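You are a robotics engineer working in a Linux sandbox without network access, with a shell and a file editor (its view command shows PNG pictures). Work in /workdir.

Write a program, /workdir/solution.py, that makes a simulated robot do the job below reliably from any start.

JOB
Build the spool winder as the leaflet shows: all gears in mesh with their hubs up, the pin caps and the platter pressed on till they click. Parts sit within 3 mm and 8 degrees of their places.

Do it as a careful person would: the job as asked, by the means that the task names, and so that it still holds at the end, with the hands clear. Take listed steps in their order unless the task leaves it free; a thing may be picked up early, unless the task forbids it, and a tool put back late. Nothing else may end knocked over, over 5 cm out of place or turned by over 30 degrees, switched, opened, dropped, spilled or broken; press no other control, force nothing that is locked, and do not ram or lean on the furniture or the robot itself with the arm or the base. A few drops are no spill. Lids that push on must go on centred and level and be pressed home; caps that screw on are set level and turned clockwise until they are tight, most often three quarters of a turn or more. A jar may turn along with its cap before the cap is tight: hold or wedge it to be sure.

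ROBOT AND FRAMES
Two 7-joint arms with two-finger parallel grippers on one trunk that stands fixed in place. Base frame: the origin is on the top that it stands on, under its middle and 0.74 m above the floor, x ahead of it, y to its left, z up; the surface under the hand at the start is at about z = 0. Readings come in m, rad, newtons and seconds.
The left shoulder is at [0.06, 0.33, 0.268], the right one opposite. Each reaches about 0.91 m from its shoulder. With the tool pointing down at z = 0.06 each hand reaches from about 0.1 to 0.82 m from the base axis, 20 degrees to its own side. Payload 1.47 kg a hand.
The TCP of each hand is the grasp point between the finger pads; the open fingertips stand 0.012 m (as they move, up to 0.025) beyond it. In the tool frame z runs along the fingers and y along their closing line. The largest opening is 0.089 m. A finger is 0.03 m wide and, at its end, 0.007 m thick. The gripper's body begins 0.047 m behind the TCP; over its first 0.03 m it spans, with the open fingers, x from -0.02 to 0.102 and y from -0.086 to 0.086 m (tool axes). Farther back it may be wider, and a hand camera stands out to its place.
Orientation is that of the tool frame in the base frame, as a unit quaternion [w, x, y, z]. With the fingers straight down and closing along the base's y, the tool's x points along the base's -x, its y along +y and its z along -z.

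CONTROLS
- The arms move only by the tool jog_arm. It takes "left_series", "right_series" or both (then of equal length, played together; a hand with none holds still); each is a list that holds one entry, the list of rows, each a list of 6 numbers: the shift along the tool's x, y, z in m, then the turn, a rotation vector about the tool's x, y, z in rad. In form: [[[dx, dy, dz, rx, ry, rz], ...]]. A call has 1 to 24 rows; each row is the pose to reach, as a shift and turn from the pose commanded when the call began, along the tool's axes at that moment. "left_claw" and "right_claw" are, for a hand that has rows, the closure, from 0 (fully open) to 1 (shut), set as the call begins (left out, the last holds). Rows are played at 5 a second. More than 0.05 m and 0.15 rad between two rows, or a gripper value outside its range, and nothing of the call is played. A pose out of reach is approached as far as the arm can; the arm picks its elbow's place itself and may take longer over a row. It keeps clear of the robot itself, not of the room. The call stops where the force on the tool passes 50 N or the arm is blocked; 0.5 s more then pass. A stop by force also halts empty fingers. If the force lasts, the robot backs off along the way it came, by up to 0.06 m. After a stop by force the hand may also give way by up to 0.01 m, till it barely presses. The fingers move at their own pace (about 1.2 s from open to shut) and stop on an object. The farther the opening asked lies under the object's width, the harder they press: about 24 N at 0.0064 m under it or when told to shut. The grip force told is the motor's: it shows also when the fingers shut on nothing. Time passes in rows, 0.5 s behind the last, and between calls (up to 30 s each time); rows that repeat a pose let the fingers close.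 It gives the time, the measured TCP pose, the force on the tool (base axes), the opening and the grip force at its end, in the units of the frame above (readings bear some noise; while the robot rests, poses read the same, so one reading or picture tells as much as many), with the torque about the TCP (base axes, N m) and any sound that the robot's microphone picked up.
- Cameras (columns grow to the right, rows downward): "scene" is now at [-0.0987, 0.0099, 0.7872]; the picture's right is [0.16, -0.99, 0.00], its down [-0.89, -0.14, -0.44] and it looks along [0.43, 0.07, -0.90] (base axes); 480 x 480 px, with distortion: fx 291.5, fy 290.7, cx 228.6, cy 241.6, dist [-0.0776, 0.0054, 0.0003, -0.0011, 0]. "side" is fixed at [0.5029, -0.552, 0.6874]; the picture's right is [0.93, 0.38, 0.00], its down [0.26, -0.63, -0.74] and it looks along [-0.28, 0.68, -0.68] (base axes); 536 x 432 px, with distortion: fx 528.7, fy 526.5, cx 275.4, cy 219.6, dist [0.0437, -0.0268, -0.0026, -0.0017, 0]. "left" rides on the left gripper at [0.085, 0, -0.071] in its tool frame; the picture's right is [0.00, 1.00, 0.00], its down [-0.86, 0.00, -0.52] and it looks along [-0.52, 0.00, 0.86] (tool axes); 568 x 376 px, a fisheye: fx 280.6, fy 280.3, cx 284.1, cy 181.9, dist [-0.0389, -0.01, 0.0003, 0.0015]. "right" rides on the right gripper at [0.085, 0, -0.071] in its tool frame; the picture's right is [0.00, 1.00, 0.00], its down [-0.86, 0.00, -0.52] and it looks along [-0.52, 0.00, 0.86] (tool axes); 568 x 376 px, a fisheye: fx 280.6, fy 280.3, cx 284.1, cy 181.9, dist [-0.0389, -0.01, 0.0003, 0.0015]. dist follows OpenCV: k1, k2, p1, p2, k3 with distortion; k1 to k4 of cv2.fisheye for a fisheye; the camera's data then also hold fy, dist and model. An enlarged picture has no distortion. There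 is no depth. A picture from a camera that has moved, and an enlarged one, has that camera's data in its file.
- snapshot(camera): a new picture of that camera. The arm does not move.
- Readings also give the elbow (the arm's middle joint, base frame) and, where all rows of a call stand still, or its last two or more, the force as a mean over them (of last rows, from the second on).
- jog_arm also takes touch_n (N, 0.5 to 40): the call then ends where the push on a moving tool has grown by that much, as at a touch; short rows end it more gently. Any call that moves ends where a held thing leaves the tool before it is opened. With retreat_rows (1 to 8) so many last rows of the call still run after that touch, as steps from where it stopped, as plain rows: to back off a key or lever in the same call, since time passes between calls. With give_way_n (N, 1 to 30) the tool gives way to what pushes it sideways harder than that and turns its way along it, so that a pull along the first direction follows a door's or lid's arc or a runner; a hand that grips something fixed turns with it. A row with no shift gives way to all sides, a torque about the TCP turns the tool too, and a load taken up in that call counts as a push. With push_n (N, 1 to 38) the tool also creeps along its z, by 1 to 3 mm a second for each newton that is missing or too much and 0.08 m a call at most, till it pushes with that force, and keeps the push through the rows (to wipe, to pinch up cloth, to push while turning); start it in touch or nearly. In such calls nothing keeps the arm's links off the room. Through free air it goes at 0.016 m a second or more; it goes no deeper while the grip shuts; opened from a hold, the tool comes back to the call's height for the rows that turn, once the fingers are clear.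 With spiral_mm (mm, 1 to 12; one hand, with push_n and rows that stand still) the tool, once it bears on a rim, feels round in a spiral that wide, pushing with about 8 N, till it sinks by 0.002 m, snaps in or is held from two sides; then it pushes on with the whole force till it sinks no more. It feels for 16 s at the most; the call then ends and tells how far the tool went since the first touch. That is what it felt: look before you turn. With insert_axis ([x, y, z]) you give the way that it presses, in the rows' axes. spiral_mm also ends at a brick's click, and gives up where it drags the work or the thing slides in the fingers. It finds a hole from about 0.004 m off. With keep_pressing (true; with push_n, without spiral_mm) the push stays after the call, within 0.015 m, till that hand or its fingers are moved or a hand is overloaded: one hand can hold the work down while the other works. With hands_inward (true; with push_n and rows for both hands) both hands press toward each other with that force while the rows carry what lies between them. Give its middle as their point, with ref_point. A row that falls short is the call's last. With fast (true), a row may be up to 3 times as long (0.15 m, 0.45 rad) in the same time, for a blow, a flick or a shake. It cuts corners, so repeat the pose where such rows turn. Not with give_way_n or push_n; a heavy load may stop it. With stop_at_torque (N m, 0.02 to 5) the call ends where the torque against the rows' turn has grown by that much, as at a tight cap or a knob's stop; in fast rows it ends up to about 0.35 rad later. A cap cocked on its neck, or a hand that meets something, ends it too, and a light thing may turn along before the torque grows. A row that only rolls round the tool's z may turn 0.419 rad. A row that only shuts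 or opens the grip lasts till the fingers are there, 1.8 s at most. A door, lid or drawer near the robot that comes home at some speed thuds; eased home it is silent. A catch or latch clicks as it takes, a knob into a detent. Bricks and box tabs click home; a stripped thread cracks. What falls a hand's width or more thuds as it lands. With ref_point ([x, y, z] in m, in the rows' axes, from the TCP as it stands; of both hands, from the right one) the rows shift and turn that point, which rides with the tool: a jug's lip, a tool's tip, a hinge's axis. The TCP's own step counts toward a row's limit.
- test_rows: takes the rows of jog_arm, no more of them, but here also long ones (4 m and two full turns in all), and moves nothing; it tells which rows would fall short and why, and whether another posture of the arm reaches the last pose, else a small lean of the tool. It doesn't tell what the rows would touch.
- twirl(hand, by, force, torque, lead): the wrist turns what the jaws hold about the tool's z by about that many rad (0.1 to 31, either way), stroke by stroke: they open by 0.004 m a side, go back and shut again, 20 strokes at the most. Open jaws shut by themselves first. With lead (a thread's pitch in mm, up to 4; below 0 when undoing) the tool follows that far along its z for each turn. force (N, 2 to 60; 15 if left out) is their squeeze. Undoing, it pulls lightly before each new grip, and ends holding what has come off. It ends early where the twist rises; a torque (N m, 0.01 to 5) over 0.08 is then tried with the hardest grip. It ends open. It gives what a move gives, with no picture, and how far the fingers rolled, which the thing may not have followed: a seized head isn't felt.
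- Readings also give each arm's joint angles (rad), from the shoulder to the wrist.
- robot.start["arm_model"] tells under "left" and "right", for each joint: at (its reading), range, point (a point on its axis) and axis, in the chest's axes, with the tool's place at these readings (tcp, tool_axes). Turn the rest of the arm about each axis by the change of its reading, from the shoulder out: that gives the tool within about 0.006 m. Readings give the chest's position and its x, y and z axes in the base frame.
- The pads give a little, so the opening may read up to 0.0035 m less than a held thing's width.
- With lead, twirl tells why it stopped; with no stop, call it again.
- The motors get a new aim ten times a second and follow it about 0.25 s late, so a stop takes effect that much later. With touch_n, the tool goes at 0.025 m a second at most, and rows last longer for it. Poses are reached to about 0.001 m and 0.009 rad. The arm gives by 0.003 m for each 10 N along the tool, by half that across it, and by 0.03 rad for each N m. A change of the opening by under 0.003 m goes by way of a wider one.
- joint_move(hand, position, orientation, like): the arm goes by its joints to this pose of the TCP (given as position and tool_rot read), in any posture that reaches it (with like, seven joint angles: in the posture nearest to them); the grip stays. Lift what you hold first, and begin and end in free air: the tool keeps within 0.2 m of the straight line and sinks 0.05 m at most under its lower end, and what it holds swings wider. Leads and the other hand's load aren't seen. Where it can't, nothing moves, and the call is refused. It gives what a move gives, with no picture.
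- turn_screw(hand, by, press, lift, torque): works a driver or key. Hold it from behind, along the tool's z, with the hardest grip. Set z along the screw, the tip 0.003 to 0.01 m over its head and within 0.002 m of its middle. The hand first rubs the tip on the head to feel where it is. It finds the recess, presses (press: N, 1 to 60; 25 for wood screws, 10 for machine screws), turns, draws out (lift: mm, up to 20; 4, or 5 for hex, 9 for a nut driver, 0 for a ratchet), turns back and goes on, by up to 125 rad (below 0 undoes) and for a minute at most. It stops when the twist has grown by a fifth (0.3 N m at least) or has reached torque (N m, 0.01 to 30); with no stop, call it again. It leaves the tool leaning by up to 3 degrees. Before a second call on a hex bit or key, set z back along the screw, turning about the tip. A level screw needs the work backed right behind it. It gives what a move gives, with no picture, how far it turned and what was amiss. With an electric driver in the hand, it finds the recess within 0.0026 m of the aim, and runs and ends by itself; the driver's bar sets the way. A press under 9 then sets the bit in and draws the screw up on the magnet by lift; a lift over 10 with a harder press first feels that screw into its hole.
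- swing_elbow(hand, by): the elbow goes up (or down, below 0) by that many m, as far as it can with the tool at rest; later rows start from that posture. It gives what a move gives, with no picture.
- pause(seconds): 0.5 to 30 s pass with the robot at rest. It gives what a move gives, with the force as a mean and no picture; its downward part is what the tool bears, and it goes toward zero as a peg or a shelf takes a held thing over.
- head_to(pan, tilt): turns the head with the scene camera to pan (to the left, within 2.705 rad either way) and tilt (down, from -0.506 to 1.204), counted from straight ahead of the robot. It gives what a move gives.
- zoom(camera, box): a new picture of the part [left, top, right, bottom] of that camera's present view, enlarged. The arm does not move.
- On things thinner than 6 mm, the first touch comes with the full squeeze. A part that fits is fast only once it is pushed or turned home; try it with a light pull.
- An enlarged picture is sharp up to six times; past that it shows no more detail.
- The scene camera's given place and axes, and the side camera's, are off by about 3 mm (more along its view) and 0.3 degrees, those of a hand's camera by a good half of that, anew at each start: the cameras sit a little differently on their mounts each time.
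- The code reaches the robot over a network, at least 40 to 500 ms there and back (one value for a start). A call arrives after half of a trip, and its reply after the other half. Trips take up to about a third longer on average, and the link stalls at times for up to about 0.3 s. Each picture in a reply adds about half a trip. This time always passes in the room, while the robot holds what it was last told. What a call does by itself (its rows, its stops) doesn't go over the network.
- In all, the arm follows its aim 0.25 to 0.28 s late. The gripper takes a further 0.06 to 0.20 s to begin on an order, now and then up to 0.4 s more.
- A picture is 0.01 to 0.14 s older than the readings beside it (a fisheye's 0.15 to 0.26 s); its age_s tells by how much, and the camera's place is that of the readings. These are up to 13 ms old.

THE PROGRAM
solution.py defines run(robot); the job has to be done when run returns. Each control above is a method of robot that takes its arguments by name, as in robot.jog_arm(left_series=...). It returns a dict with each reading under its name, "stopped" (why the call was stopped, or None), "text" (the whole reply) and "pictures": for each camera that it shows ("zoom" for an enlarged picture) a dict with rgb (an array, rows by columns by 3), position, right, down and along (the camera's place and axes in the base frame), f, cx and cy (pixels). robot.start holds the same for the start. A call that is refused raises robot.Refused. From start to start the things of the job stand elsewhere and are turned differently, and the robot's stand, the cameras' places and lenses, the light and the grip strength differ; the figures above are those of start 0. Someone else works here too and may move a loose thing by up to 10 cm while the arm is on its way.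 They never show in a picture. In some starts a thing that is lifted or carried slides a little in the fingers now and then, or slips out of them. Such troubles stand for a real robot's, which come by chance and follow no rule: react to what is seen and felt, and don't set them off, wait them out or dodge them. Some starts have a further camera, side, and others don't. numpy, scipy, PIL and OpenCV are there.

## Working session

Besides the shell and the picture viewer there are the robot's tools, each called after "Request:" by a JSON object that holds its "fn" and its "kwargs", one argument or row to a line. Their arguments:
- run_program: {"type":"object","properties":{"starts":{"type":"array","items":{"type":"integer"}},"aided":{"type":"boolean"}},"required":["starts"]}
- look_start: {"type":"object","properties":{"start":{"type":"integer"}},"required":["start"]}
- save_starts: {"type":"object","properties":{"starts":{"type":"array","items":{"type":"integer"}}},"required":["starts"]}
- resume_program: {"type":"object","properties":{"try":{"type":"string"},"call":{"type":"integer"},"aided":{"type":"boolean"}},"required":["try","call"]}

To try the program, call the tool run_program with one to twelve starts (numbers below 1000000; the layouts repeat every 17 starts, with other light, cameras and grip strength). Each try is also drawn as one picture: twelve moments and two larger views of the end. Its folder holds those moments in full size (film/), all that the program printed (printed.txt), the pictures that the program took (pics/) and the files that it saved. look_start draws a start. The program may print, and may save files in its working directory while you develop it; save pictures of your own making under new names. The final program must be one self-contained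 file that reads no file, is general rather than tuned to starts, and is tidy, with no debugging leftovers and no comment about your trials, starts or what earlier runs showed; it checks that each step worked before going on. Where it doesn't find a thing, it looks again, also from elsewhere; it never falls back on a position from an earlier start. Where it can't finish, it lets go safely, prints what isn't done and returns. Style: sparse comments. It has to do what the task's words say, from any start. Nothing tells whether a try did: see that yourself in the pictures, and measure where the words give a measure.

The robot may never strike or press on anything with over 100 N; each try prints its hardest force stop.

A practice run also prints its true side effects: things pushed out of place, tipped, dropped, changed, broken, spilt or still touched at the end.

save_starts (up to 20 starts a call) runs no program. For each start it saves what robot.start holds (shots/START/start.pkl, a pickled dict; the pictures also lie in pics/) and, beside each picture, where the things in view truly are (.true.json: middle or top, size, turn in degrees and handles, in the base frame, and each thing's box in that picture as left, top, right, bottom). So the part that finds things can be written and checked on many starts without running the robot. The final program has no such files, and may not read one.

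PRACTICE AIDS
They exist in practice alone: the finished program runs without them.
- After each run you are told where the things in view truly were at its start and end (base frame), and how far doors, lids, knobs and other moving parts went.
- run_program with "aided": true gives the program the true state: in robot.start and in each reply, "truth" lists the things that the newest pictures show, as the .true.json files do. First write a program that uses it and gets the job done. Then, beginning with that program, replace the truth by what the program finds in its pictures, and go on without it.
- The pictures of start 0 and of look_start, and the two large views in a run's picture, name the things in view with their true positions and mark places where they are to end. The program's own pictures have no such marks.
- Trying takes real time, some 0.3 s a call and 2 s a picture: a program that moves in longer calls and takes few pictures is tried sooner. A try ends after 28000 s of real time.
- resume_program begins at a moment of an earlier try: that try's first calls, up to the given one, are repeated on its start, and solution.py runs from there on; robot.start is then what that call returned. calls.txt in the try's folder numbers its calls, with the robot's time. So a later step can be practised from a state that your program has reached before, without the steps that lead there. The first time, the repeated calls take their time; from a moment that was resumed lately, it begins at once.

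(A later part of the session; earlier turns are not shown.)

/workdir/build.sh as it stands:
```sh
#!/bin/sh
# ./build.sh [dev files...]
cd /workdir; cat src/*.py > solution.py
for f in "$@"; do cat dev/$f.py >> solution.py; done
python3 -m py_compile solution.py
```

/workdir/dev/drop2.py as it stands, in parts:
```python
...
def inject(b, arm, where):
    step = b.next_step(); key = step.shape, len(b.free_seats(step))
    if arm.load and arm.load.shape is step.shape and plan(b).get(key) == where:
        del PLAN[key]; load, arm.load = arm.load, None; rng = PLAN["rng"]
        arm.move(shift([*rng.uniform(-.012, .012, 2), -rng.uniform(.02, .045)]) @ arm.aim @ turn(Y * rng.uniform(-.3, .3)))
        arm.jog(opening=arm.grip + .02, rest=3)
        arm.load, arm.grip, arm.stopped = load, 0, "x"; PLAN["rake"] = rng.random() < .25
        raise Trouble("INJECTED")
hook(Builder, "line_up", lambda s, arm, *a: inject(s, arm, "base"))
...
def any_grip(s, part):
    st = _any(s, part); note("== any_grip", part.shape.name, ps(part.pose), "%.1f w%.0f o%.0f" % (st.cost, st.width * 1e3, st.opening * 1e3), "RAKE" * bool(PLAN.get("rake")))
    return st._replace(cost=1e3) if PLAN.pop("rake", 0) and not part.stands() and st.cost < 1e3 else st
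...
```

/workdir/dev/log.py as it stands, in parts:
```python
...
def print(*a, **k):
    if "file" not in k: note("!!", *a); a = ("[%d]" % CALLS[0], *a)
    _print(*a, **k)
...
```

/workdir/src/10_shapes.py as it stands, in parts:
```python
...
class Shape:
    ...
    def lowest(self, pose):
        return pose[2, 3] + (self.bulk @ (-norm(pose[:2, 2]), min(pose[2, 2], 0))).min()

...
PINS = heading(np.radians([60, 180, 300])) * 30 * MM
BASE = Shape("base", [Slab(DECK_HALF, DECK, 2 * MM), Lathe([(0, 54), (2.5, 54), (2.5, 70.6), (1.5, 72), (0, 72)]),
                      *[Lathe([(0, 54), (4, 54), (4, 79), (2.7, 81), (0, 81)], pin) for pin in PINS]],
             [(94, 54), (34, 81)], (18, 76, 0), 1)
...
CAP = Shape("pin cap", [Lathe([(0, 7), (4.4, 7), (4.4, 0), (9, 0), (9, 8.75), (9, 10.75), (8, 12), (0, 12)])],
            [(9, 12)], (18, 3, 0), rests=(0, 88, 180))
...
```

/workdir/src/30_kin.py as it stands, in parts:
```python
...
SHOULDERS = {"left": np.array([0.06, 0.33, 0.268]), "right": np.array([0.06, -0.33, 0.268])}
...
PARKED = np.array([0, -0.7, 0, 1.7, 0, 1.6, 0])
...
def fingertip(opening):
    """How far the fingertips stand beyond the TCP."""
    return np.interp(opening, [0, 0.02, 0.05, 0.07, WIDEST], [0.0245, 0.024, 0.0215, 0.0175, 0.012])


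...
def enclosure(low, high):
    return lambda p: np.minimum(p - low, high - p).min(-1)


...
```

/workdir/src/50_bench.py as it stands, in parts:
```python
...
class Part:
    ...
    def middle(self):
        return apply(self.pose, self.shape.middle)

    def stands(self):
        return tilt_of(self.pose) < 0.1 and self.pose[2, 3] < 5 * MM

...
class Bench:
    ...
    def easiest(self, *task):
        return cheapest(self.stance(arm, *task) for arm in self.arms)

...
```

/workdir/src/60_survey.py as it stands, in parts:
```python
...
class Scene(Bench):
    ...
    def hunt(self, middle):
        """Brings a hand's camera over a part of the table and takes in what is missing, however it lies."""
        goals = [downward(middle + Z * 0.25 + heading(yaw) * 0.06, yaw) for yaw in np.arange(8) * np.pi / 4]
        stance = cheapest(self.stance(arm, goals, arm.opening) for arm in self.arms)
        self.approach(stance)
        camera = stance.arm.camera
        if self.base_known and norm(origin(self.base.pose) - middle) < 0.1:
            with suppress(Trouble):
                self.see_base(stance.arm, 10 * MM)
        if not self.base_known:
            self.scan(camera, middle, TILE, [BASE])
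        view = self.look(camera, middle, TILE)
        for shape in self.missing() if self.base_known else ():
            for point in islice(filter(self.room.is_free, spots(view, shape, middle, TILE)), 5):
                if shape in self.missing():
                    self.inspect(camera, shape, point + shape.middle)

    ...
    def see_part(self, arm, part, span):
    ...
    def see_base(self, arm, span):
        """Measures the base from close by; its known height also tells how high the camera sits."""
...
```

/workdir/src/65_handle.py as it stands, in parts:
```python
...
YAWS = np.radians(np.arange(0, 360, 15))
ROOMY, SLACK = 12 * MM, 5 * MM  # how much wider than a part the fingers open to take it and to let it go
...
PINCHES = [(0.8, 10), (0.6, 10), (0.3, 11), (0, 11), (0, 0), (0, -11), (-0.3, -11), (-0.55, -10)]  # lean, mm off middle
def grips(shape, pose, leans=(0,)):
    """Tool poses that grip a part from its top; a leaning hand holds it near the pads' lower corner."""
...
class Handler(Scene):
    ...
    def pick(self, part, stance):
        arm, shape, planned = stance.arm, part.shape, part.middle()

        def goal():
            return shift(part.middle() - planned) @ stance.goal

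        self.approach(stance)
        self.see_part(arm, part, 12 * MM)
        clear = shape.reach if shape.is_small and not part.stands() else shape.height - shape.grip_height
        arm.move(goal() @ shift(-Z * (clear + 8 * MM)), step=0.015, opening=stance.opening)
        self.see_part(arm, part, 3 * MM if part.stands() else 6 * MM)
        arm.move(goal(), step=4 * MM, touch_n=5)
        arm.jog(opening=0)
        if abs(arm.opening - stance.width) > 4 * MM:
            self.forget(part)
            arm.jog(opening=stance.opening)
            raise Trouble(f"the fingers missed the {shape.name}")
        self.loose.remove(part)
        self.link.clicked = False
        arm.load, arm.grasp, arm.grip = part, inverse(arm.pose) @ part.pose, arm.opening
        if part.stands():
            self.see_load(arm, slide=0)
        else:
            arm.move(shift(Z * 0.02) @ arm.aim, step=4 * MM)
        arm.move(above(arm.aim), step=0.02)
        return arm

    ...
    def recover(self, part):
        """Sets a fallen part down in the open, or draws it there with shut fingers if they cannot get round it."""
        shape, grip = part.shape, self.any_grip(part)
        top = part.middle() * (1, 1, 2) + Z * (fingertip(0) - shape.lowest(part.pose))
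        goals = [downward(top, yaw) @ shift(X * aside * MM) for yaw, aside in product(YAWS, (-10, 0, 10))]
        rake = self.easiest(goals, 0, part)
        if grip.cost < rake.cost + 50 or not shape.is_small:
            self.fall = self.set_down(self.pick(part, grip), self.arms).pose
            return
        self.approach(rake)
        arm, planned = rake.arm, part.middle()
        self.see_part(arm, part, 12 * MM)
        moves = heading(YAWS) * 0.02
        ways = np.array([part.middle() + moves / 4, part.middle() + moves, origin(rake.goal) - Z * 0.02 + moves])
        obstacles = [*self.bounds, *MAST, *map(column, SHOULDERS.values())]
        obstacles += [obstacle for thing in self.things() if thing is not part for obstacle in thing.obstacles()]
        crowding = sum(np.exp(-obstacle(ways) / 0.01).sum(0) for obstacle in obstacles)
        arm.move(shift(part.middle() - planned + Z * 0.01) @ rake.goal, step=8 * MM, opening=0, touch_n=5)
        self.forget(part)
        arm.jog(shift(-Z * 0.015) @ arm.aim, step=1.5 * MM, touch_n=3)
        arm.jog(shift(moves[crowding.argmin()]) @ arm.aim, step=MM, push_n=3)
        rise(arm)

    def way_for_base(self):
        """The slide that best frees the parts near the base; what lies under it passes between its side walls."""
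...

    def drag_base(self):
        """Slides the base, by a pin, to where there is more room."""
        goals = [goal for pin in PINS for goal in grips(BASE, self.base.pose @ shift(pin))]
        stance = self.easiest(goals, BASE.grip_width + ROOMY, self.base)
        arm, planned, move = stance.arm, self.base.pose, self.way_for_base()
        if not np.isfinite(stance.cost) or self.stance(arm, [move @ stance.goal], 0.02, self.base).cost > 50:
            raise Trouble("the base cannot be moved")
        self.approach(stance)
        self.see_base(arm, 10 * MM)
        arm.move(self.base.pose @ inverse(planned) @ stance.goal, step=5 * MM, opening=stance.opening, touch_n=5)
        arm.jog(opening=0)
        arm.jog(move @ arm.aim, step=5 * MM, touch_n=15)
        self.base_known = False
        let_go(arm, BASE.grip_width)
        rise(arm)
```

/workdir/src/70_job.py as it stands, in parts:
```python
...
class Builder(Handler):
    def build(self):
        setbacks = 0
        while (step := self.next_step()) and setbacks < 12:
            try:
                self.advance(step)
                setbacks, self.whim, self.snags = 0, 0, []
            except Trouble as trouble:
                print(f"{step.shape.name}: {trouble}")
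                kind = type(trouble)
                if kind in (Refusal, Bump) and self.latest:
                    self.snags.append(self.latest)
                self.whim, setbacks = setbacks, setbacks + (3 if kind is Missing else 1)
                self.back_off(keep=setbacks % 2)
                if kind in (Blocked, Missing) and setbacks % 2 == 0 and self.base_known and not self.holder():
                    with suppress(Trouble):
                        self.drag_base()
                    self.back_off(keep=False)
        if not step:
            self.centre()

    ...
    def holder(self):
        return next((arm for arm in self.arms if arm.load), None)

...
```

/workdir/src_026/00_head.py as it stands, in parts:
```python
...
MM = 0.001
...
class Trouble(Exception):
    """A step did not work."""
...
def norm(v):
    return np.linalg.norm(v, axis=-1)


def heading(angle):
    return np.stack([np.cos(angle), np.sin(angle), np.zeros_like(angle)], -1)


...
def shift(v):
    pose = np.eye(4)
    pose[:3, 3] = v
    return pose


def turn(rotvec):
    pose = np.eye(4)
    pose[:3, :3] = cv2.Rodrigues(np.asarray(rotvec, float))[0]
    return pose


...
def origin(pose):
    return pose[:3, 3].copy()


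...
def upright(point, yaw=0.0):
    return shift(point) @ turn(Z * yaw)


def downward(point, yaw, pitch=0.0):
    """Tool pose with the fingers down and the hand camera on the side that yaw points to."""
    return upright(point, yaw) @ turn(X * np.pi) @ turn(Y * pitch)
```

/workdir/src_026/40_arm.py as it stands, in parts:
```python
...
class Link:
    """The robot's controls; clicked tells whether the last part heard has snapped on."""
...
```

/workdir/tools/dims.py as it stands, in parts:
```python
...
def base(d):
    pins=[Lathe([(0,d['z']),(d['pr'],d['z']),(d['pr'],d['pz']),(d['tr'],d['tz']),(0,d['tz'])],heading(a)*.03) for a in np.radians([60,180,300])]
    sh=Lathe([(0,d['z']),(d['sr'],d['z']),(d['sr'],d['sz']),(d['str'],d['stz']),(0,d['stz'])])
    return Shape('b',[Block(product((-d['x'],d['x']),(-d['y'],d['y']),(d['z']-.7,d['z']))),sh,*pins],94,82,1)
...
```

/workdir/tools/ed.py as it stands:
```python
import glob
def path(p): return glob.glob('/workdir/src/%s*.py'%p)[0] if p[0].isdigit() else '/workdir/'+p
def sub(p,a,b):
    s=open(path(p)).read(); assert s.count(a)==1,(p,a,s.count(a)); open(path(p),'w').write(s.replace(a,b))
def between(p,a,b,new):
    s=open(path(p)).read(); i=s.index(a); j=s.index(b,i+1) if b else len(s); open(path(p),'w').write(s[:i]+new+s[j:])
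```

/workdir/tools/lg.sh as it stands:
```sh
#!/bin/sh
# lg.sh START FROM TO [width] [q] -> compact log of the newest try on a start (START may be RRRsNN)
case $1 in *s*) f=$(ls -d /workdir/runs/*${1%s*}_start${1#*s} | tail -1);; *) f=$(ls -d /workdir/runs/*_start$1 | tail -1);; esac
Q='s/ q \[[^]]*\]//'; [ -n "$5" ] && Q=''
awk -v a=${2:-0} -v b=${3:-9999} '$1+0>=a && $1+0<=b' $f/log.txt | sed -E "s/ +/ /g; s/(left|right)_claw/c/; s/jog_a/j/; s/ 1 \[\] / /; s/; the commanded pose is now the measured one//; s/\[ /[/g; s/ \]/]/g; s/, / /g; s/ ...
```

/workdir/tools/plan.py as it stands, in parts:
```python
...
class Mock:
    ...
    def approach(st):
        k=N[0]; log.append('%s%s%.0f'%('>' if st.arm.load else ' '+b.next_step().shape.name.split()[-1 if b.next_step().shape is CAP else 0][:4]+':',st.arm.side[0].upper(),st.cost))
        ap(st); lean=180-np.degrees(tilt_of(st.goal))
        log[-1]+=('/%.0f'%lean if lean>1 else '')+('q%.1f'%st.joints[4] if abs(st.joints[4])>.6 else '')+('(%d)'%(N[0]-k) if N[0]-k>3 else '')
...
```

```bash
cd /workdir && for s in 102 103 104 105 113 114 115 117; do tools/lg.sh 27s$s 0 9999 150 | grep "any_grip\|push_n: 3}\|touch_n: 3}" | grep -B2 -A1 "push_n: 3}" | grep -v "^--" | sed "s/^/$s/"; done; for s in 102 103 104 105 113 114 115 117; do echo -n "$s:"; grep -o "INJECTED\|any_grip.*" runs/027_start$s/log.txt | sed -E 's/any_grip (...)[a-z ]* \(\S+ \S+ (-?[0-9]+)\S* \S+ t([0-9]+)\S* ([0-9a-z]+)\S* (w[0-9]+).*/\1\/\3\/\4/; s/INJECTED/|/' | tr '\n' ' '; echo; done
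```

```text
102 426 770 == any_grip planet gear (363.1 39.0 75.4 y-17.3 t160.2) 2.7 w34 o46 RAKE
102 430 802 j r 10 [0. 0. 15.] {touch_n: 3} -> [371.1 40.6 98.5] F [0.0 -0.5 -0.7] w 0.0 20.8 
102 431 807 j r 20 [17.32 -10. -0.] {push_n: 3} -> [386.1 54.9 98.2] F [0.2 0.4 2.0] w 0.0 21.0 
102 957 1584 == any_grip pin cap (172.0 -126.0 0.0 y0.0 t0.0) inf w18 o30 
104 78 85 == any_grip bush (315.6 179.0 60.0 y-141.2 t87.0) inf w12 o24 
104 82 102 j r 10 [0. 0. 15.] {touch_n: 3} -> [326.3 167.1 89.8] F [-1.4 -0.6 0.2] w 0.0 22.2 TOUCH 
104 83 107 j r 21 [19.31 5.2 -0.07] {push_n: 3} -> [343.7 156.2 88.2] F [0.0 0.9 2.0] w 0.0 22.6 
104 89 111 == any_grip bush (321.9 170.9 60.0 y-47.0 t87.4) 11.9 w12 o24 
104 219 334 == any_grip bush (254.7 159.5 59.9 y21.6 t80.2) 29.9 w12 o17 RAKE
104 223 350 j r 10 [0. 0. 15.] {touch_n: 3} -> [250. 161.5 89.9] F [0.7 -0.4 0.0] w 0.0003 22.4 TOUCH 
104 224 355 j r 20 [-19.34 -5.09 0.06] {push_n: 3} -> [235.3 147.7 89.6] F [0.7 1.2 3.1] w 0.0003 22.3 
104 230 361 == any_grip bush (250.9 168.1 60.0 y-117.9 t89.5) 8.8 w12 o24 
104 469 780 == any_grip pin cap (263.1 230.0 55.0 y-152.6 t6.6) 5.3 w18 o30 RAKE
104 473 802 j r 10 [0. 0. 15.] {touch_n: 3} -> [272.7 228.7 90.4] F [0.2 0.1 -0.6] w 0.0001 22.1 TOUCH 
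104 474 807 j r 21 [5.18 -19.32 -0.09] {push_n: 3} -> [277.6 247. 89.] F [0.2 1.6 1.9] w 0.0001 22.3 
104 836 1252 == any_grip pin cap (328.0 226.7 9.0 y47.6 t86.7) 14.3 w18 o30 
105 150 210 == any_grip bush (424.4 -23.2 6.0 y121.3 t89.9) 10.3 w12 o24 RAKE
105 154 224 j r 10 [0. -0. 15.] {touch_n: 3} -> [409.7 -15. 35.9] F [0.2 -0.5 1.0] w 0.0002 21.9 TOUCH 
105 155 229 j r 21 [-10. 17.32 -0.01] {push_n: 3} -> [399.9 -31.9 35.7] F [-1.7 1.3 3.5] w 0.0002 22.2 
105 160 234 == any_grip bush (417.2 -32.8 6.0 y117.9 t90.0) 9.4 w12 o24 
113 198 364 == any_grip bush (280.0 159.4 54.0 y-180.0 t0.0) 9.2 w12 o24 RAKE
113 202 381 j r 10 [0. 0. 15.] {touch_n: 3} -> [284.9 152.7 98.3] F [0.1 0.5 1.2] w 0.0 15.9 TOUCH 
113 203 386 j r 20 [-14.11 -14.17 0.08] {push_n: 3} -> [274.9 135.3 98.] F [0.3 0.2 2.5] w 0.0 16.2 
113 209 392 == any_grip bush (270.7 144.6 54.0 y180.0 t0.0) 2.2 w12 o24 
114 238 405 == any_grip planet gear (187.0 5.9 73.5 y-106.4 t125.1) 19.2 w34 o46 RAKE
114 242 432 j r 10 [0. 0. 15.] {touch_n: 3} -> [196. 11.4 110.8] F [-0.5 -0.7 0.1] w 0.0003 18.8 TOUCH 
114 243 436 j r 20 [19.33 5.12 -0.04] {push_n: 3} -> [212.8 2.4 112.6] F [0.0 0.6 2.0] w 0.0003 17.5 
114 249 441 == any_grip planet gear (193.7 26.3 73.5 y174.4 t177.3) 6.8 w34 o46 
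115 145 183 == any_grip bush (428.0 -11.3 6.0 y-64.2 t89.7) 16.2 w20 o32 RAKE
115 149 198 j l 10 [0. -0. 15.] {touch_n: 3} -> [441.6 -19.8 36.] F [-1.3 0.6 1.0] w 0.0 21.9 TOUCH 
115 150 202 j l 21 [20. 0. -0.04] {push_n: 3} -> [462. -20.3 36.] F [0.4 -0.1 2.4] w 0.0 22.5 
115 155 207 == any_grip bush (444.9 -29.6 6.0 y114.1 t90.0) 8.0 w12 o24 
115 221 310 == any_grip bush (275.9 255.4 60.0 y136.8 t87.1) inf w12 o24 
115 228 332 j r 10 [0. 0. 15.] {touch_n: 3} -> [283.5 272. 89.8] F [0.6 -1.1 0.1] w 0.0 22.2 TOUCH 
115 229 337 j r 20 [9.94 -17.36 0.05] {push_n: 3} -> [282.9 291.9 89.8] F [-0.1 -1.7 3.3] w 0.0 22.3 
115 239 348 == any_grip bush (268.6 292.9 60.0 y-60.8 t89.5) 16.4 w12 o24 
117 494 944 == any_grip pin cap (238.5 231.4 63.0 y-104.4 t85.3) 8.4 w18 o30 RAKE
117 499 967 j r 10 [0. 0. 15.] {touch_n: 3} -> [247. 226.9 96.1] F [-0.1 -0.6 0.6] w 0.0002 21.9 TOUCH 
117 500 972 j r 20 [14.11 -14.17 0.08] {push_n: 3} -> [261.8 241.2 97.3] F [0.6 1.5 3.1] w 0.0002 22.1 
117 507 978 == any_grip pin cap (330.1 251.7 9.0 y-168.7 t88.1) 18.4 w18 o30 
102:| bus/89/6 bus/0/5 | bus/73/27 bus/86/5 bus/89/7 | pla/177/3 pla/179/3 pla/123/8 | pla/40/3 | pla/160/2 | pin/0/inf pin/0/inf pin/0/inf pin/0/inf pin/87/28 
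103:| bus/87/6 pla/0/4 | pla/178/4 pla/124/7 pin/0/6 | pin/86/33 pin/85/6 
104:| bus/87/inf bus/87/11 bus/86/23 bus/89/12 bus/0/8 | bus/80/29 bus/89/8 | pla/20/4 | pin/178/7 pin/85/5 | pin/6/5 pin/86/14 | pin/85/9 pin/85/10 
105:| | bus/88/6 | bus/89/10 bus/90/9 | pla/124/inf pla/124/inf pla/124/inf pla/124/inf pla/124/inf pla/124/inf pla/124/inf pla/124/inf pla/124/inf pla/124/inf pla/124/inf 
113:| sun/178/4 sun/179/0 sun/131/7 | bus/89/7 | bus/0/9 bus/0/2 | bus/89/inf bus/88/inf bus/89/inf bus/89/36 bus/0/17 bus/0/25 bus/0/40 bus/0/45 
114:| sun/0/inf | bus/86/5 | bus/0/1 | pla/125/19 pla/177/6 pla/124/10 | pin/87/20 pin/85/6 | 
115:| sun/0/8 | bus/89/16 bus/90/8 | bus/87/inf bus/89/16 bus/89/21 bus/89/8 | pla/0/7 | | pin/90/7 | pin/179/30 pin/179/6 pin/179/7 pin/85/8 
117:| bus/89/6 | | | pin/179/7 pin/88/6 | pin/179/38 pin/179/44 pin/85/7 pin/85/12 pin/87/7 | pin/85/8 pin/88/18 pin/90/5 pin/88/4 
```

```bash
cd /workdir/tools && python3 - <<'E'
from ed import *
between('65','    def drag_base','        self.approach(stance)\n        self.see_base(arm, 10','''    def drag_base(self):
        """Slides the base to where there is more room, by the pin that will turn it least."""
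        def lever(goal):
            return 500 * abs(np.cross(origin(goal - planned), origin(move))[2]) / norm(origin(move))

        planned, move = self.base.pose, self.way_for_base()
        goals = [goal for pin in PINS for goal in grips(BASE, planned @ shift(pin))]
        stance = self.easiest(goals, BASE.grip_width + ROOMY, self.base, lever)
        arm = stance.arm
        if not np.isfinite(stance.cost) or self.stance(arm, [move @ stance.goal], 0.02, self.base).cost > 50:
            raise Trouble("the base cannot be moved")
''')
sub('70','''if kind in (Blocked, Missing) and setbacks % 2 == 0 and self.base_known and not self.holder():''',
'''if (kind is Missing or kind is Blocked and setbacks % 2 == 0) and self.base_known and not self.holder():''')
sub('65','''step=0.015, opening=stance.opening)
        self.see_part(arm, part, 3 * MM if''','''step=0.015, opening=stance.opening, **care)
        self.see_part(arm, part, 3 * MM if''')
sub('65','''        arm.move(goal() @ shift(-Z * (clear''','''        care = {} if part.stands() else {"touch_n": 5}
        arm.move(goal() @ shift(-Z * (clear''')
E
python3 - <<'E'
from plan import *
b=Builder(Link(Mock(3)))
b.bounds=[enclosure((-.45,-.8,-1),(.72,.485,2))]
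b.base=Part(BASE,upright(np.array([.3,.1,0])))
for a in b.arms: a.joints=PARKED
for name,c in (('right',SHOULDERS['right']),('left',SHOULDERS['left']),('mast',np.zeros(3))):
  for r in ((.08,.095,.11) if name!='mast' else (.055,.07)):
    s=''
    for ang in np.radians([-120,-90,-45,0,45,90,120]):
        p=Part(CAP,upright(c*(1,1,0)+heading(ang)*r+Z*.009,1.)@turn(Y*1.54)@shift(-CAP.middle))
        top=p.middle()*(1,1,2)
        g0=[downward(top,y)@shift([a*MM,0,-fingertip(0)]) for y in YAWS for a in (-10,0,10)]
        g1=[downward(top,y,l)@shift([a*MM*1.3,0,-fingertip(0)]) for y in YAWS for l,a in PINCHES]
        s+=' | %3.0f %3.0f %3.0f'%(b.any_grip(p).cost,b.easiest(g0,0,p).cost,b.easiest(g1,0,p).cost)
    print(name,r,s,flush=True)
E
```

```text
right 0.08  | inf inf inf | inf inf inf | inf inf inf | inf inf inf | inf inf inf | inf inf inf | inf inf inf
right 0.095  |  28 inf   9 |  30 inf   9 |  27 inf   9 |  30 inf   5 |  11 inf   6 |  15 inf   8 |  33 inf  11
right 0.11  |  24 inf   6 |  26 inf   6 |  24 inf   6 |   7 inf   4 |   7 inf   4 |  10 inf   7 |  13 inf   7
left 0.08  | inf inf inf | inf inf inf | inf inf inf | inf inf inf | inf inf inf | inf inf inf | inf inf inf
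left 0.095  |  43 inf  14 |  53 inf   8 |  28 inf   6 |  29 inf   6 | inf inf inf | inf inf inf | inf inf inf
left 0.11  |  39 inf  10 |  28 inf   7 |  25 inf   4 |  23 inf   4 |  26 inf   8 | inf inf inf | inf inf  11
mast 0.055  | inf inf inf | inf inf inf | inf inf inf | inf inf inf | inf inf inf | inf inf inf | inf inf inf
mast 0.07  |  33 inf  16 | inf inf   9 |  29 inf   9 | inf inf  10 |  17 inf   9 | inf inf   9 | inf inf  17
```

```bash
cd /workdir/tools && python3 - <<'E'
from ed import *
sub('65','''        top = part.middle() * (1, 1, 2) + Z * (fingertip(0) - shape.lowest(part.pose))
        goals = [downward(top, yaw) @ shift(X * aside * MM) for yaw, aside in product(YAWS, (-10, 0, 10))]
''','''        top = part.middle() * (1, 1, 2) - Z * shape.lowest(part.pose)
        goals = [downward(top, yaw, lean) @ shift([(aside + 6 * lean) * MM, 0, -fingertip(0)])
                 for yaw, (lean, aside) in product(YAWS, PINCHES)]
''')
E
cd .. && ./build.sh log && cp -r src src_028
```

```text
(no output)
```

Request:
{"fn": "run_program", "kwargs": {
  "starts": [119,120,121,122,123,124,125,126,127,128,129,130]
}}

```text
start 119: the program ran to its end; ended at 466 s after 310 calls; force stops 0; side effects: none; picture: runs/028_start119/film.png
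truly, at the start (base frame, m): winder base middle [0.309, 0.028, 0.041], turned 131.0 degrees; sun gear middle [0.227, -0.131, 0.01], turned 107.0 degrees; bronze bush middle [0.146, -0.238, 0.01], turned -35.0 degrees; planet gear middle [0.451, 0.047, 0.01], turned -19.0 degrees; bronze bush middle [0.118, 0.001, 0.01], turned -107.0 degrees; planet gear middle [0.233, -0.227, 0.01], turned 93.0 degrees; bronze bush middle [0.227, 0.208, 0.01], turned 23.0 degrees; planet gear middle [0.365, -0.154, 0.01], turned -165.0 degrees; ring gear middle [0.133, 0.212, 0.017], turned 8.0 degrees; pin cap middle [0.129, -0.043, 0.006], turned -74.0 degrees; pin cap middle [0.181, -0.032, 0.006], turned 52.0 degrees; pin cap middle [0.412, 0.158, 0.006], turned 168.0 degrees; spool platter middle [0.365, 0.301, 0.024], turned -1.0 degrees; spool winder leaflet middle [0.592, 0.111, 0.133], turned -90.0 degrees; radio module middle [0.353, -0.332, 0.019], turned -96.0 degrees
truly, at the end (base frame, m): winder base middle [0.309, 0.028, 0.041], turned 131.0 degrees; sun gear middle [0.306, 0.025, 0.064], turned 57.0 degrees; bronze bush middle [0.334, 0.015, 0.064], turned -24.0 degrees; planet gear middle [0.3, 0.055, 0.064], turned 8.0 degrees; bronze bush middle [0.3, 0.055, 0.064], turned -3.0 degrees; planet gear middle [0.335, 0.015, 0.064], turned 163.0 degrees; bronze bush middle [0.283, 0.005, 0.064], turned 48.0 degrees; planet gear middle [0.284, 0.005, 0.064], turned 100.0 degrees; ring gear middle [0.307, 0.025, 0.071], turned -24.0 degrees; pin cap middle [0.3, 0.054, 0.08], turned -92.0 degrees; pin cap middle [0.283, 0.005, 0.08], turned 19.0 degrees; pin cap middle [0.334, 0.015, 0.08], turned 90.0 degrees; spool platter middle [0.307, 0.025, 0.106],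 turned -48.0 degrees
[310] calls 310 time 466.0 cpu 99 MB 198

start 120: the program ran to its end; ended at 576 s after 364 calls; force stops 0; side effects: none; picture: runs/028_start120/film.png
truly, at the start (base frame, m): winder base middle [0.377, 0.386, 0.041], turned 5.0 degrees; sun gear middle [0.414, 0.105, 0.01], turned 70.0 degrees; bronze bush middle [0.392, 0.181, 0.01], turned 150.0 degrees; planet gear middle [0.112, 0.121, 0.01], turned -112.0 degrees; bronze bush middle [0.21, 0.322, 0.01], turned 104.0 degrees; planet gear middle [0.495, 0.34, 0.01], turned 22.0 degrees; bronze bush middle [0.212, 0.354, 0.01], turned 127.0 degrees; planet gear middle [0.456, 0.233, 0.01], turned 5.0 degrees; ring gear middle [0.165, 0.486, 0.017], turned -38.0 degrees; pin cap middle [0.173, 0.212, 0.006], turned -63.0 degrees; pin cap middle [0.31, 0.147, 0.006], turned -5.0 degrees; pin cap middle [0.279, 0.096, 0.006], turned 142.0 degrees; spool platter middle [0.369, 0.588, 0.024], turned -61.0 degrees; radio module middle [0.403, -0.082, 0.019], turned -96.0 degrees; relay middle [0.403, -0.139, 0.012], turned -83.0 degrees; blade fuse middle [0.403, -0.199, 0.014], turned -90.0 degrees
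truly, at the end (base frame, m): winder base middle [0.378, 0.386, 0.041], turned 5.0 degrees; sun gear middle [0.378, 0.391, 0.064], turned 81.0 degrees; bronze bush middle [0.375, 0.421, 0.064], turned -49.0 degrees; planet gear middle [0.352, 0.375, 0.064], turned -29.0 degrees; bronze bush middle [0.352, 0.374, 0.064], turned 94.0 degrees; planet gear middle [0.404, 0.378, 0.064], turned 120.0 degrees; bronze bush middle [0.405, 0.378, 0.064], turned 12.0 degrees; planet gear middle [0.375, 0.421, 0.064], turned 34.0 degrees; ring gear middle [0.377, 0.391, 0.071], turned -172.0 degrees; pin cap middle [0.353, 0.374, 0.08], turned 31.0 degrees; pin cap middle [0.404, 0.378, 0.08], turned 97.0 degrees; pin cap middle [0.375, 0.421, 0.08], turned -140.0 degrees; spool platter middle [0.377, 0.391, 0.106], turned -119.0 degrees
[364] calls 364 time 575.7 cpu 120 MB 938

start 121: the program ran to its end; ended at 480 s after 339 calls; force stops 0; side effects: none; picture: runs/028_start121/film.png
truly, at the start (base frame, m): winder base middle [0.289, 0.177, 0.041], turned -178.0 degrees; sun gear middle [0.252, -0.09, 0.01], turned -147.0 degrees; bronze bush middle [0.216, -0.041, 0.01], turned -75.0 degrees; planet gear middle [0.405, -0.178, 0.01], turned -16.0 degrees; bronze bush middle [0.372, 0.037, 0.01], turned -81.0 degrees; planet gear middle [0.162, 0.177, 0.01], turned 7.0 degrees; bronze bush middle [0.588, -0.086, 0.01], turned -6.0 degrees; planet gear middle [0.431, 0.008, 0.01], turned 7.0 degrees; ring gear middle [0.219, 0.37, 0.017], turned 126.0 degrees; pin cap middle [0.419, 0.073, 0.006], turned 53.0 degrees; pin cap middle [0.357, -0.083, 0.006], turned 104.0 degrees; pin cap middle [0.224, 0.063, 0.006], turned -67.0 degrees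; spool platter middle [0.38, 0.367, 0.024], turned -169.0 degrees; spool winder leaflet middle [0.636, 0.156, 0.133], turned -88.0 degrees; radio module middle [0.403, -0.282, 0.019], turned -96.0 degrees
truly, at the end (base frame, m): winder base middle [0.289, 0.177, 0.041], turned -178.0 degrees; sun gear middle [0.289, 0.172, 0.064], turned -72.0 degrees; bronze bush middle [0.315, 0.189, 0.064], turned 47.0 degrees; planet gear middle [0.315, 0.189, 0.064], turned -61.0 degrees; bronze bush middle [0.29, 0.143, 0.064], turned -138.0 degrees; planet gear middle [0.263, 0.187, 0.064], turned 150.0 degrees; bronze bush middle [0.263, 0.186, 0.064], turned -172.0 degrees; planet gear middle [0.29, 0.143, 0.064], turned 3.0 degrees; ring gear middle [0.29, 0.173, 0.071], turned 177.0 degrees; pin cap middle [0.315, 0.188, 0.08], turned -4.0 degrees; pin cap middle [0.29, 0.142, 0.08], turned -104.0 degrees; pin cap middle [0.263, 0.186, 0.08], turned -18.0 degrees; spool platter middle [0.29, 0.173, 0.106], turned -177.0 degrees
[117] bush: the bush is no longer where it was
[339] calls 339 time 480.0 cpu 104 MB 242

start 122: the program ran to its end; ended at 732 s after 529 calls; force stops 0; side effects: none; picture: runs/028_start122/film.png
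truly, at the start (base frame, m): winder base middle [0.145, -0.087, 0.041], turned 172.0 degrees; sun gear middle [0.575, -0.157, 0.01], turned -114.0 degrees; bronze bush middle [0.393, 0.054, 0.01], turned -136.0 degrees; planet gear middle [0.335, 0.203, 0.01], turned -61.0 degrees; bronze bush middle [0.235, 0.116, 0.01], turned 161.0 degrees; planet gear middle [0.395, -0.214, 0.01], turned -137.0 degrees; bronze bush middle [0.241, -0.265, 0.01], turned -67.0 degrees; planet gear middle [0.325, -0.019, 0.01], turned -161.0 degrees; ring gear middle [0.274, 0.346, 0.017], turned 145.0 degrees; pin cap middle [0.379, 0.091, 0.006], turned -35.0 degrees; pin cap middle [0.433, 0.065, 0.006], turned -35.0 degrees; pin cap middle [0.452, 0.006, 0.006], turned -146.0 degrees; spool platter middle [0.444, 0.323, 0.024], turned 162.0 degrees; radio module middle [0.403, -0.332, 0.019], turned -96.0 degrees; relay middle [0.403, -0.389, 0.012], turned -83.0 degrees; blade fuse middle [0.403, -0.449, 0.014], turned -90.0 degrees
truly, at the end (base frame, m): winder base middle [0.165, 0.052, 0.041], turned 172.0 degrees; sun gear middle [0.164, 0.047, 0.064], turned -54.0 degrees; bronze bush middle [0.191, 0.059, 0.064], turned -50.0 degrees; planet gear middle [0.141, 0.065, 0.064], turned -3.0 degrees; bronze bush middle [0.141, 0.065, 0.064], turned -143.0 degrees; planet gear middle [0.159, 0.017, 0.064], turned -128.0 degrees; bronze bush middle [0.16, 0.017, 0.064], turned 89.0 degrees; planet gear middle [0.191, 0.059, 0.064], turned 115.0 degrees; ring gear middle [0.163, 0.047, 0.071], turned -152.0 degrees; pin cap middle [0.14, 0.065, 0.08], turned 47.0 degrees; pin cap middle [0.16, 0.017, 0.08], turned -118.0 degrees; pin cap middle [0.192, 0.058, 0.08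], turned -48.0 degrees; spool platter middle [0.163, 0.047, 0.106], turned 52.0 degrees
[40] sun gear: the sun gear is no longer where it was
[138] sun gear: no sun gear was found
[303] planet gear: the planet gear slipped out of the fingers
[319] planet gear: the planet gear is no longer where it was
[529] calls 529 time 732.2 cpu 156 MB 258

start 123: the program ran to its end; ended at 544 s after 317 calls; force stops 0; side effects: none; picture: runs/028_start123/film.png
truly, at the start (base frame, m): winder base middle [0.328, 0.158, 0.041], turned -81.0 degrees; sun gear middle [0.481, 0.236, 0.01], turned 153.0 degrees; bronze bush middle [0.175, 0.183, 0.01], turned -143.0 degrees; planet gear middle [0.206, -0.046, 0.01], turned 133.0 degrees; bronze bush middle [0.464, 0.015, 0.01], turned 126.0 degrees; planet gear middle [0.452, -0.175, 0.01], turned 75.0 degrees; bronze bush middle [0.484, 0.117, 0.01], turned -127.0 degrees; planet gear middle [0.328, 0.029, 0.01], turned -60.0 degrees; ring gear middle [0.195, 0.425, 0.017], turned -16.0 degrees; pin cap middle [0.233, 0.262, 0.006], turned 8.0 degrees; pin cap middle [0.481, 0.062, 0.006], turned 52.0 degrees; pin cap middle [0.445, 0.141, 0.006], turned 17.0 degrees; spool platter middle [0.423, 0.375, 0.024], turned 66.0 degrees; spool winder leaflet middle [0.642, 0.161, 0.133], turned -90.0 degrees; radio module middle [0.403, -0.282, 0.019], turned -96.0 degrees
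truly, at the end (base frame, m): winder base middle [0.329, 0.158, 0.041], turned -81.0 degrees; sun gear middle [0.334, 0.159, 0.064], turned 115.0 degrees; bronze bush middle [0.363, 0.164, 0.064], turned 166.0 degrees; planet gear middle [0.315, 0.182, 0.064], turned -173.0 degrees; bronze bush middle [0.315, 0.182, 0.064], turned -163.0 degrees; planet gear middle [0.363, 0.164, 0.064], turned 128.0 degrees; bronze bush middle [0.323, 0.131, 0.064], turned -177.0 degrees; planet gear middle [0.323, 0.132, 0.064], turned 100.0 degrees; ring gear middle [0.334, 0.16, 0.071], turned -86.0 degrees; pin cap middle [0.315, 0.182, 0.08], turned 29.0 degrees; pin cap middle [0.323, 0.131, 0.08], turned 15.0 degrees; pin cap middle [0.363, 0.164, 0.08], turned 27.0 degrees; spool platter middle [0.334, 0.16, 0.106], turned 40.0 degrees
[317] calls 317 time 543.7 cpu 104 MB 288

start 124: the program ran to its end; ended at 650 s after 403 calls; force stops 0; side effects: none; picture: runs/028_start124/film.png
truly, at the start (base frame, m): winder base middle [0.394, 0.329, 0.041], turned -82.0 degrees; sun gear middle [0.387, 0.135, 0.01], turned 166.0 degrees; bronze bush middle [0.356, 0.074, 0.01], turned 100.0 degrees; planet gear middle [0.268, 0.318, 0.01], turned 76.0 degrees; bronze bush middle [0.233, 0.148, 0.01], turned 69.0 degrees; planet gear middle [0.181, 0.171, 0.01], turned -77.0 degrees; bronze bush middle [0.32, 0.107, 0.01], turned 53.0 degrees; planet gear middle [0.452, 0.039, 0.01], turned 40.0 degrees; ring gear middle [0.084, 0.493, 0.017], turned 129.0 degrees; pin cap middle [0.168, 0.263, 0.006], turned -96.0 degrees; pin cap middle [0.083, 0.176, 0.006], turned 58.0 degrees; pin cap middle [0.285, 0.151, 0.006], turned -71.0 degrees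; spool platter middle [0.36, 0.529, 0.024], turned 164.0 degrees; radio module middle [0.353, -0.132, 0.019], turned -96.0 degrees; relay middle [0.353, -0.189, 0.012], turned -83.0 degrees; spool winder leaflet middle [0.592, 0.311, 0.133], turned -90.0 degrees
truly, at the end (base frame, m): winder base middle [0.396, 0.329, 0.041], turned -82.0 degrees; sun gear middle [0.401, 0.33, 0.064], turned -126.0 degrees; bronze bush middle [0.39, 0.302, 0.064], turned 17.0 degrees; planet gear middle [0.39, 0.302, 0.064], turned 67.0 degrees; bronze bush middle [0.382, 0.353, 0.064], turned 32.0 degrees; planet gear middle [0.383, 0.354, 0.064], turned -114.0 degrees; bronze bush middle [0.43, 0.333, 0.064], turned 164.0 degrees; planet gear middle [0.43, 0.333, 0.064], turned 156.0 degrees; ring gear middle [0.401, 0.33, 0.071], turned 73.0 degrees; pin cap middle [0.382, 0.353, 0.08], turned -42.0 degrees; pin cap middle [0.389, 0.302, 0.08], turned -145.0 degrees; pin cap middle [0.43, 0.334, 0.08], turned -79.0 degrees; spool platter middle [0.401, 0.33, 0.106], turned 158.0 degrees
[403] calls 403 time 649.5 cpu 125 MB 285

start 125: the program ran to its end; ended at 599 s after 330 calls; force stops 0; side effects: none; picture: runs/028_start125/film.png
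truly, at the start (base frame, m): winder base middle [0.392, 0.183, 0.041], turned -90.0 degrees; sun gear middle [0.589, -0.16, 0.01], turned -133.0 degrees; bronze bush middle [0.498, 0.046, 0.01], turned -11.0 degrees; planet gear middle [0.453, -0.038, 0.01], turned 43.0 degrees; bronze bush middle [0.06, 0.072, 0.01], turned 10.0 degrees; planet gear middle [0.347, -0.005, 0.01], turned 173.0 degrees; bronze bush middle [0.241, -0.061, 0.01], turned 16.0 degrees; planet gear middle [0.235, 0.206, 0.01], turned -100.0 degrees; ring gear middle [0.236, 0.397, 0.017], turned 116.0 degrees; pin cap middle [0.398, -0.071, 0.006], turned -39.0 degrees; pin cap middle [0.228, 0.058, 0.006], turned 2.0 degrees; pin cap middle [0.306, -0.078, 0.006], turned -138.0 degrees; spool platter middle [0.414, 0.374, 0.024], turned -81.0 degrees; spool winder leaflet middle [0.64, 0.176, 0.133], turned -87.0 degrees; radio module middle [0.403, -0.282, 0.019], turned -96.0 degrees; relay middle [0.403, -0.339, 0.012], turned -83.0 degrees
truly, at the end (base frame, m): winder base middle [0.393, 0.183, 0.041], turned -90.0 degrees; sun gear middle [0.397, 0.183, 0.064], turned -74.0 degrees; bronze bush middle [0.382, 0.21, 0.064], turned -58.0 degrees; planet gear middle [0.428, 0.183, 0.064], turned 89.0 degrees; bronze bush middle [0.383, 0.157, 0.064], turned 24.0 degrees; planet gear middle [0.383, 0.157, 0.064], turned 89.0 degrees; bronze bush middle [0.428, 0.183, 0.064], turned 74.0 degrees; planet gear middle [0.382, 0.21, 0.064], turned -91.0 degrees; ring gear middle [0.398, 0.183, 0.071], turned 35.0 degrees; pin cap middle [0.428, 0.183, 0.08], turned 6.0 degrees; pin cap middle [0.383, 0.209, 0.08], turned 47.0 degrees; pin cap middle [0.383, 0.157, 0.08], turned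 -48.0 degrees; spool platter middle [0.398, 0.183, 0.106], turned -90.0 degrees
[27] sun gear: the sun gear is no longer where it was
[43] sun gear: the sun gear slipped out of the fingers
[330] calls 330 time 599.1 cpu 110 MB 245

start 126: the program ran to its end; ended at 619 s after 338 calls; force stops 0; side effects: none; picture: runs/028_start126/film.png
truly, at the start (base frame, m): winder base middle [0.209, 0.162, 0.041], turned 172.0 degrees; sun gear middle [0.311, -0.259, 0.01], turned -169.0 degrees; bronze bush middle [0.372, 0.028, 0.01], turned -141.0 degrees; planet gear middle [0.084, -0.01, 0.01], turned -15.0 degrees; bronze bush middle [0.298, -0.208, 0.01], turned -114.0 degrees; planet gear middle [0.311, 0.0, 0.01], turned 81.0 degrees; bronze bush middle [0.388, 0.166, 0.01], turned 119.0 degrees; planet gear middle [0.331, 0.189, 0.01], turned -144.0 degrees; ring gear middle [0.241, 0.37, 0.017], turned 127.0 degrees; pin cap middle [0.332, -0.164, 0.006], turned 99.0 degrees; pin cap middle [0.094, 0.154, 0.006], turned 103.0 degrees; pin cap middle [0.229, 0.021, 0.006], turned -133.0 degrees; spool platter middle [0.398, 0.294, 0.024], turned 90.0 degrees; spool winder leaflet middle [0.592, 0.111, 0.133], turned -90.0 degrees; radio module middle [0.353, -0.332, 0.019], turned -96.0 degrees
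truly, at the end (base frame, m): winder base middle [0.208, 0.163, 0.041], turned 172.0 degrees; sun gear middle [0.208, 0.158, 0.064], turned -140.0 degrees; bronze bush middle [0.204, 0.129, 0.064], turned -151.0 degrees; planet gear middle [0.184, 0.176, 0.064], turned 140.0 degrees; bronze bush middle [0.184, 0.176, 0.064], turned 107.0 degrees; planet gear middle [0.204, 0.129, 0.064], turned -158.0 degrees; bronze bush middle [0.236, 0.169, 0.064], turned -84.0 degrees; planet gear middle [0.236, 0.17, 0.064], turned 54.0 degrees; ring gear middle [0.208, 0.159, 0.071], turned 177.0 degrees; pin cap middle [0.236, 0.17, 0.08], turned -102.0 degrees; pin cap middle [0.184, 0.176, 0.08], turned 96.0 degrees; pin cap middle [0.204, 0.128, 0.08], turned 158.0 degrees; spool platter middle [0.208, 0.159, 0.106], turned 113.0 degrees
[181] planet gear: the planet gear slipped out of the fingers
[192] planet gear: the planet gear is no longer where it was
[338] calls 338 time 618.3 cpu 110 MB 184

start 127: the program ran to its end; ended at 618 s after 461 calls; force stops 0; side effects: none; picture: runs/028_start127/film.png
truly, at the start (base frame, m): winder base middle [0.226, 0.372, 0.041], turned -150.0 degrees; sun gear middle [0.064, 0.144, 0.01], turned 164.0 degrees; bronze bush middle [0.405, 0.082, 0.01], turned 6.0 degrees; planet gear middle [0.365, 0.197, 0.01], turned -80.0 degrees; bronze bush middle [0.358, 0.291, 0.01], turned -25.0 degrees; planet gear middle [0.442, 0.267, 0.01], turned 167.0 degrees; bronze bush middle [0.515, 0.357, 0.01], turned -53.0 degrees; planet gear middle [0.175, 0.083, 0.01], turned 138.0 degrees; ring gear middle [0.232, 0.582, 0.017], turned 21.0 degrees; pin cap middle [0.264, 0.203, 0.006], turned -28.0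 degrees; pin cap middle [0.475, 0.175, 0.006], turned 9.0 degrees; pin cap middle [0.428, 0.157, 0.006], turned 126.0 degrees; spool platter middle [0.435, 0.505, 0.024], turned 107.0 degrees; spool winder leaflet middle [0.65, 0.381, 0.133], turned -90.0 degrees; radio module middle [0.403, -0.082, 0.019], turned -96.0 degrees; relay middle [0.403, -0.139, 0.012], turned -83.0 degrees
truly, at the end (base frame, m): winder base middle [0.225, 0.372, 0.041], turned -150.0 degrees; sun gear middle [0.228, 0.368, 0.064], turned -45.0 degrees; bronze bush middle [0.243, 0.394, 0.064], turned -22.0 degrees; planet gear middle [0.244, 0.342, 0.064], turned -177.0 degrees; bronze bush middle [0.198, 0.368, 0.064], turned 21.0 degrees; planet gear middle [0.243, 0.395, 0.064], turned -27.0 degrees; bronze bush middle [0.243, 0.342, 0.064], turned -54.0 degrees; planet gear middle [0.198, 0.368, 0.064], turned -118.0 degrees; ring gear middle [0.228, 0.368, 0.071], turned 127.0 degrees; pin cap middle [0.198, 0.368, 0.08], turned 62.0 degrees; pin cap middle [0.243, 0.394, 0.08], turned -155.0 degrees; pin cap middle [0.243, 0.342, 0.08], turned 6.0 degrees; spool platter middle [0.228, 0.368, 0.106], turned -90.0 degrees
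[402] ring gear: the left arm declines the way
[461] calls 461 time 617.6 cpu 101 MB 315

start 128: the program ran to its end; ended at 469 s after 301 calls; force stops 0; side effects: none; picture: runs/028_start128/film.png
truly, at the start (base frame, m): winder base middle [0.351, 0.144, 0.041], turned -100.0 degrees; sun gear middle [0.329, 0.286, 0.01], turned 77.0 degrees; bronze bush middle [0.504, 0.136, 0.01], turned 106.0 degrees; planet gear middle [0.347, -0.103, 0.01], turned -34.0 degrees; bronze bush middle [0.311, 0.006, 0.01], turned 67.0 degrees; planet gear middle [0.143, 0.201, 0.01], turned 45.0 degrees; bronze bush middle [0.428, -0.105, 0.01], turned 71.0 degrees; planet gear middle [0.27, -0.135, 0.01], turned 18.0 degrees; ring gear middle [0.21, 0.382, 0.017], turned -68.0 degrees; pin cap middle [0.232, 0.043, 0.006], turned 99.0 degrees; pin cap middle [0.255, -0.043, 0.006], turned -173.0 degrees; pin cap middle [0.169, 0.116, 0.006], turned 84.0 degrees; spool platter middle [0.384, 0.41, 0.024], turned 149.0 degrees; spool winder leaflet middle [0.646, 0.161, 0.133], turned -91.0 degrees; radio module middle [0.403, -0.282, 0.019], turned -96.0 degrees; relay middle [0.403, -0.339, 0.012], turned -83.0 degrees
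truly, at the end (base frame, m): winder base middle [0.351, 0.144, 0.041], turned -100.0 degrees; sun gear middle [0.356, 0.144, 0.064], turned 37.0 degrees; bronze bush middle [0.346, 0.172, 0.064], turned 96.0 degrees; planet gear middle [0.337, 0.12, 0.064], turned 108.0 degrees; bronze bush middle [0.385, 0.139, 0.064], turned 26.0 degrees; planet gear middle [0.346, 0.172, 0.064], turned 169.0 degrees; bronze bush middle [0.336, 0.12, 0.064], turned 91.0 degrees; planet gear middle [0.385, 0.139, 0.064], turned 77.0 degrees; ring gear middle [0.357, 0.144, 0.071], turned -66.0 degrees; pin cap middle [0.337, 0.12, 0.08], turned -47.0 degrees; pin cap middle [0.386, 0.138, 0.08], turned -124.0 degrees; pin cap middle [0.346, 0.171, 0.08], turned 134.0 degrees; spool platter middle [0.357, 0.144, 0.106], turned 81.0 degrees
[301] calls 301 time 468.9 cpu 96 MB 245

start 129: the program ran to its end; ended at 668 s after 362 calls; force stops 0; side effects: none; picture: runs/028_start129/film.png
truly, at the start (base frame, m): winder base middle [0.416, 0.176, 0.041], turned -169.0 degrees; sun gear middle [0.175, 0.247, 0.01], turned -98.0 degrees; bronze bush middle [0.239, -0.076, 0.01], turned 171.0 degrees; planet gear middle [0.284, -0.17, 0.01], turned 39.0 degrees; bronze bush middle [0.116, 0.026, 0.01], turned -168.0 degrees; planet gear middle [0.46, 0.051, 0.01], turned -177.0 degrees; bronze bush middle [0.27, 0.058, 0.01], turned -146.0 degrees; planet gear middle [0.361, -0.025, 0.01], turned 118.0 degrees; ring gear middle [0.193, 0.416, 0.017], turned 29.0 degrees; pin cap middle [0.312, 0.067, 0.006], turned 85.0 degrees; pin cap middle [0.245, 0.102, 0.006], turned -100.0 degrees; pin cap middle [0.169, -0.04, 0.006], turned -112.0 degrees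; spool platter middle [0.363, 0.378, 0.024], turned 99.0 degrees; spool winder leaflet middle [0.652, 0.109, 0.133], turned -90.0 degrees; radio module middle [0.403, -0.282, 0.019], turned -96.0 degrees
truly, at the end (base frame, m): winder base middle [0.417, 0.176, 0.041], turned -169.0 degrees; sun gear middle [0.418, 0.171, 0.064], turned -64.0 degrees; bronze bush middle [0.44, 0.19, 0.064], turned 118.0 degrees; planet gear middle [0.441, 0.19, 0.064], turned 11.0 degrees; bronze bush middle [0.39, 0.18, 0.064], turned 158.0 degrees; planet gear middle [0.39, 0.18, 0.064], turned -140.0 degrees; bronze bush middle [0.423, 0.142, 0.064], turned 136.0 degrees; planet gear middle [0.424, 0.142, 0.064], turned 100.0 degrees; ring gear middle [0.418, 0.171, 0.071], turned 76.0 degrees; pin cap middle [0.423, 0.142, 0.08], turned 158.0 degrees; pin cap middle [0.44, 0.191, 0.08], turned -132.0 degrees; pin cap middle [0.389, 0.181, 0.08], turned -85.0 degrees; spool platter middle [0.418, 0.171, 0.106], turned 71.0 degrees
[70] bush: the bush is no longer where it was
[362] calls 362 time 668.3 cpu 118 MB 734

start 130: the program ran to its end; ended at 520 s after 285 calls; force stops 0; side effects: none; picture: runs/028_start130/film.png
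truly, at the start (base frame, m): winder base middle [0.314, 0.171, 0.041], turned 89.0 degrees; sun gear middle [0.171, 0.241, 0.01], turned -162.0 degrees; bronze bush middle [0.316, 0.031, 0.01], turned -164.0 degrees; planet gear middle [0.451, 0.185, 0.01], turned -77.0 degrees; bronze bush middle [0.408, 0.128, 0.01], turned -88.0 degrees; planet gear middle [0.452, 0.027, 0.01], turned -140.0 degrees; bronze bush middle [0.112, 0.059, 0.01], turned 177.0 degrees; planet gear middle [0.342, -0.147, 0.01], turned 72.0 degrees; ring gear middle [0.243, 0.399, 0.017], turned 9.0 degrees; pin cap middle [0.409, -0.145, 0.006], turned -97.0 degrees; pin cap middle [0.506, 0.189, 0.006], turned 162.0 degrees; pin cap middle [0.461, 0.136, 0.006], turned -49.0 degrees; spool platter middle [0.402, 0.396, 0.024], turned 96.0 degrees; spool winder leaflet middle [0.641, 0.195, 0.133], turned -93.0 degrees; radio module middle [0.403, -0.282, 0.019], turned -96.0 degrees
truly, at the end (base frame, m): winder base middle [0.314, 0.172, 0.041], turned 89.0 degrees; sun gear middle [0.31, 0.172, 0.064], turned -105.0 degrees; bronze bush middle [0.324, 0.146, 0.064], turned -88.0 degrees; planet gear middle [0.28, 0.172, 0.064], turned -180.0 degrees; bronze bush middle [0.28, 0.173, 0.064], turned -89.0 degrees; planet gear middle [0.324, 0.146, 0.064], turned 118.0 degrees; bronze bush middle [0.325, 0.197, 0.064], turned -157.0 degrees; planet gear middle [0.324, 0.197, 0.064], turned -151.0 degrees; ring gear middle [0.309, 0.171, 0.071], turned -6.0 degrees; pin cap middle [0.324, 0.146, 0.08], turned 52.0 degrees; pin cap middle [0.325, 0.198, 0.08], turned 40.0 degrees; pin cap middle [0.279, 0.172, 0.08], turned 24.0 degrees; spool platter middle [0.309, 0.171, 0.106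], turned 29.0 degrees
[285] calls 285 time 519.9 cpu 92 MB 255
```

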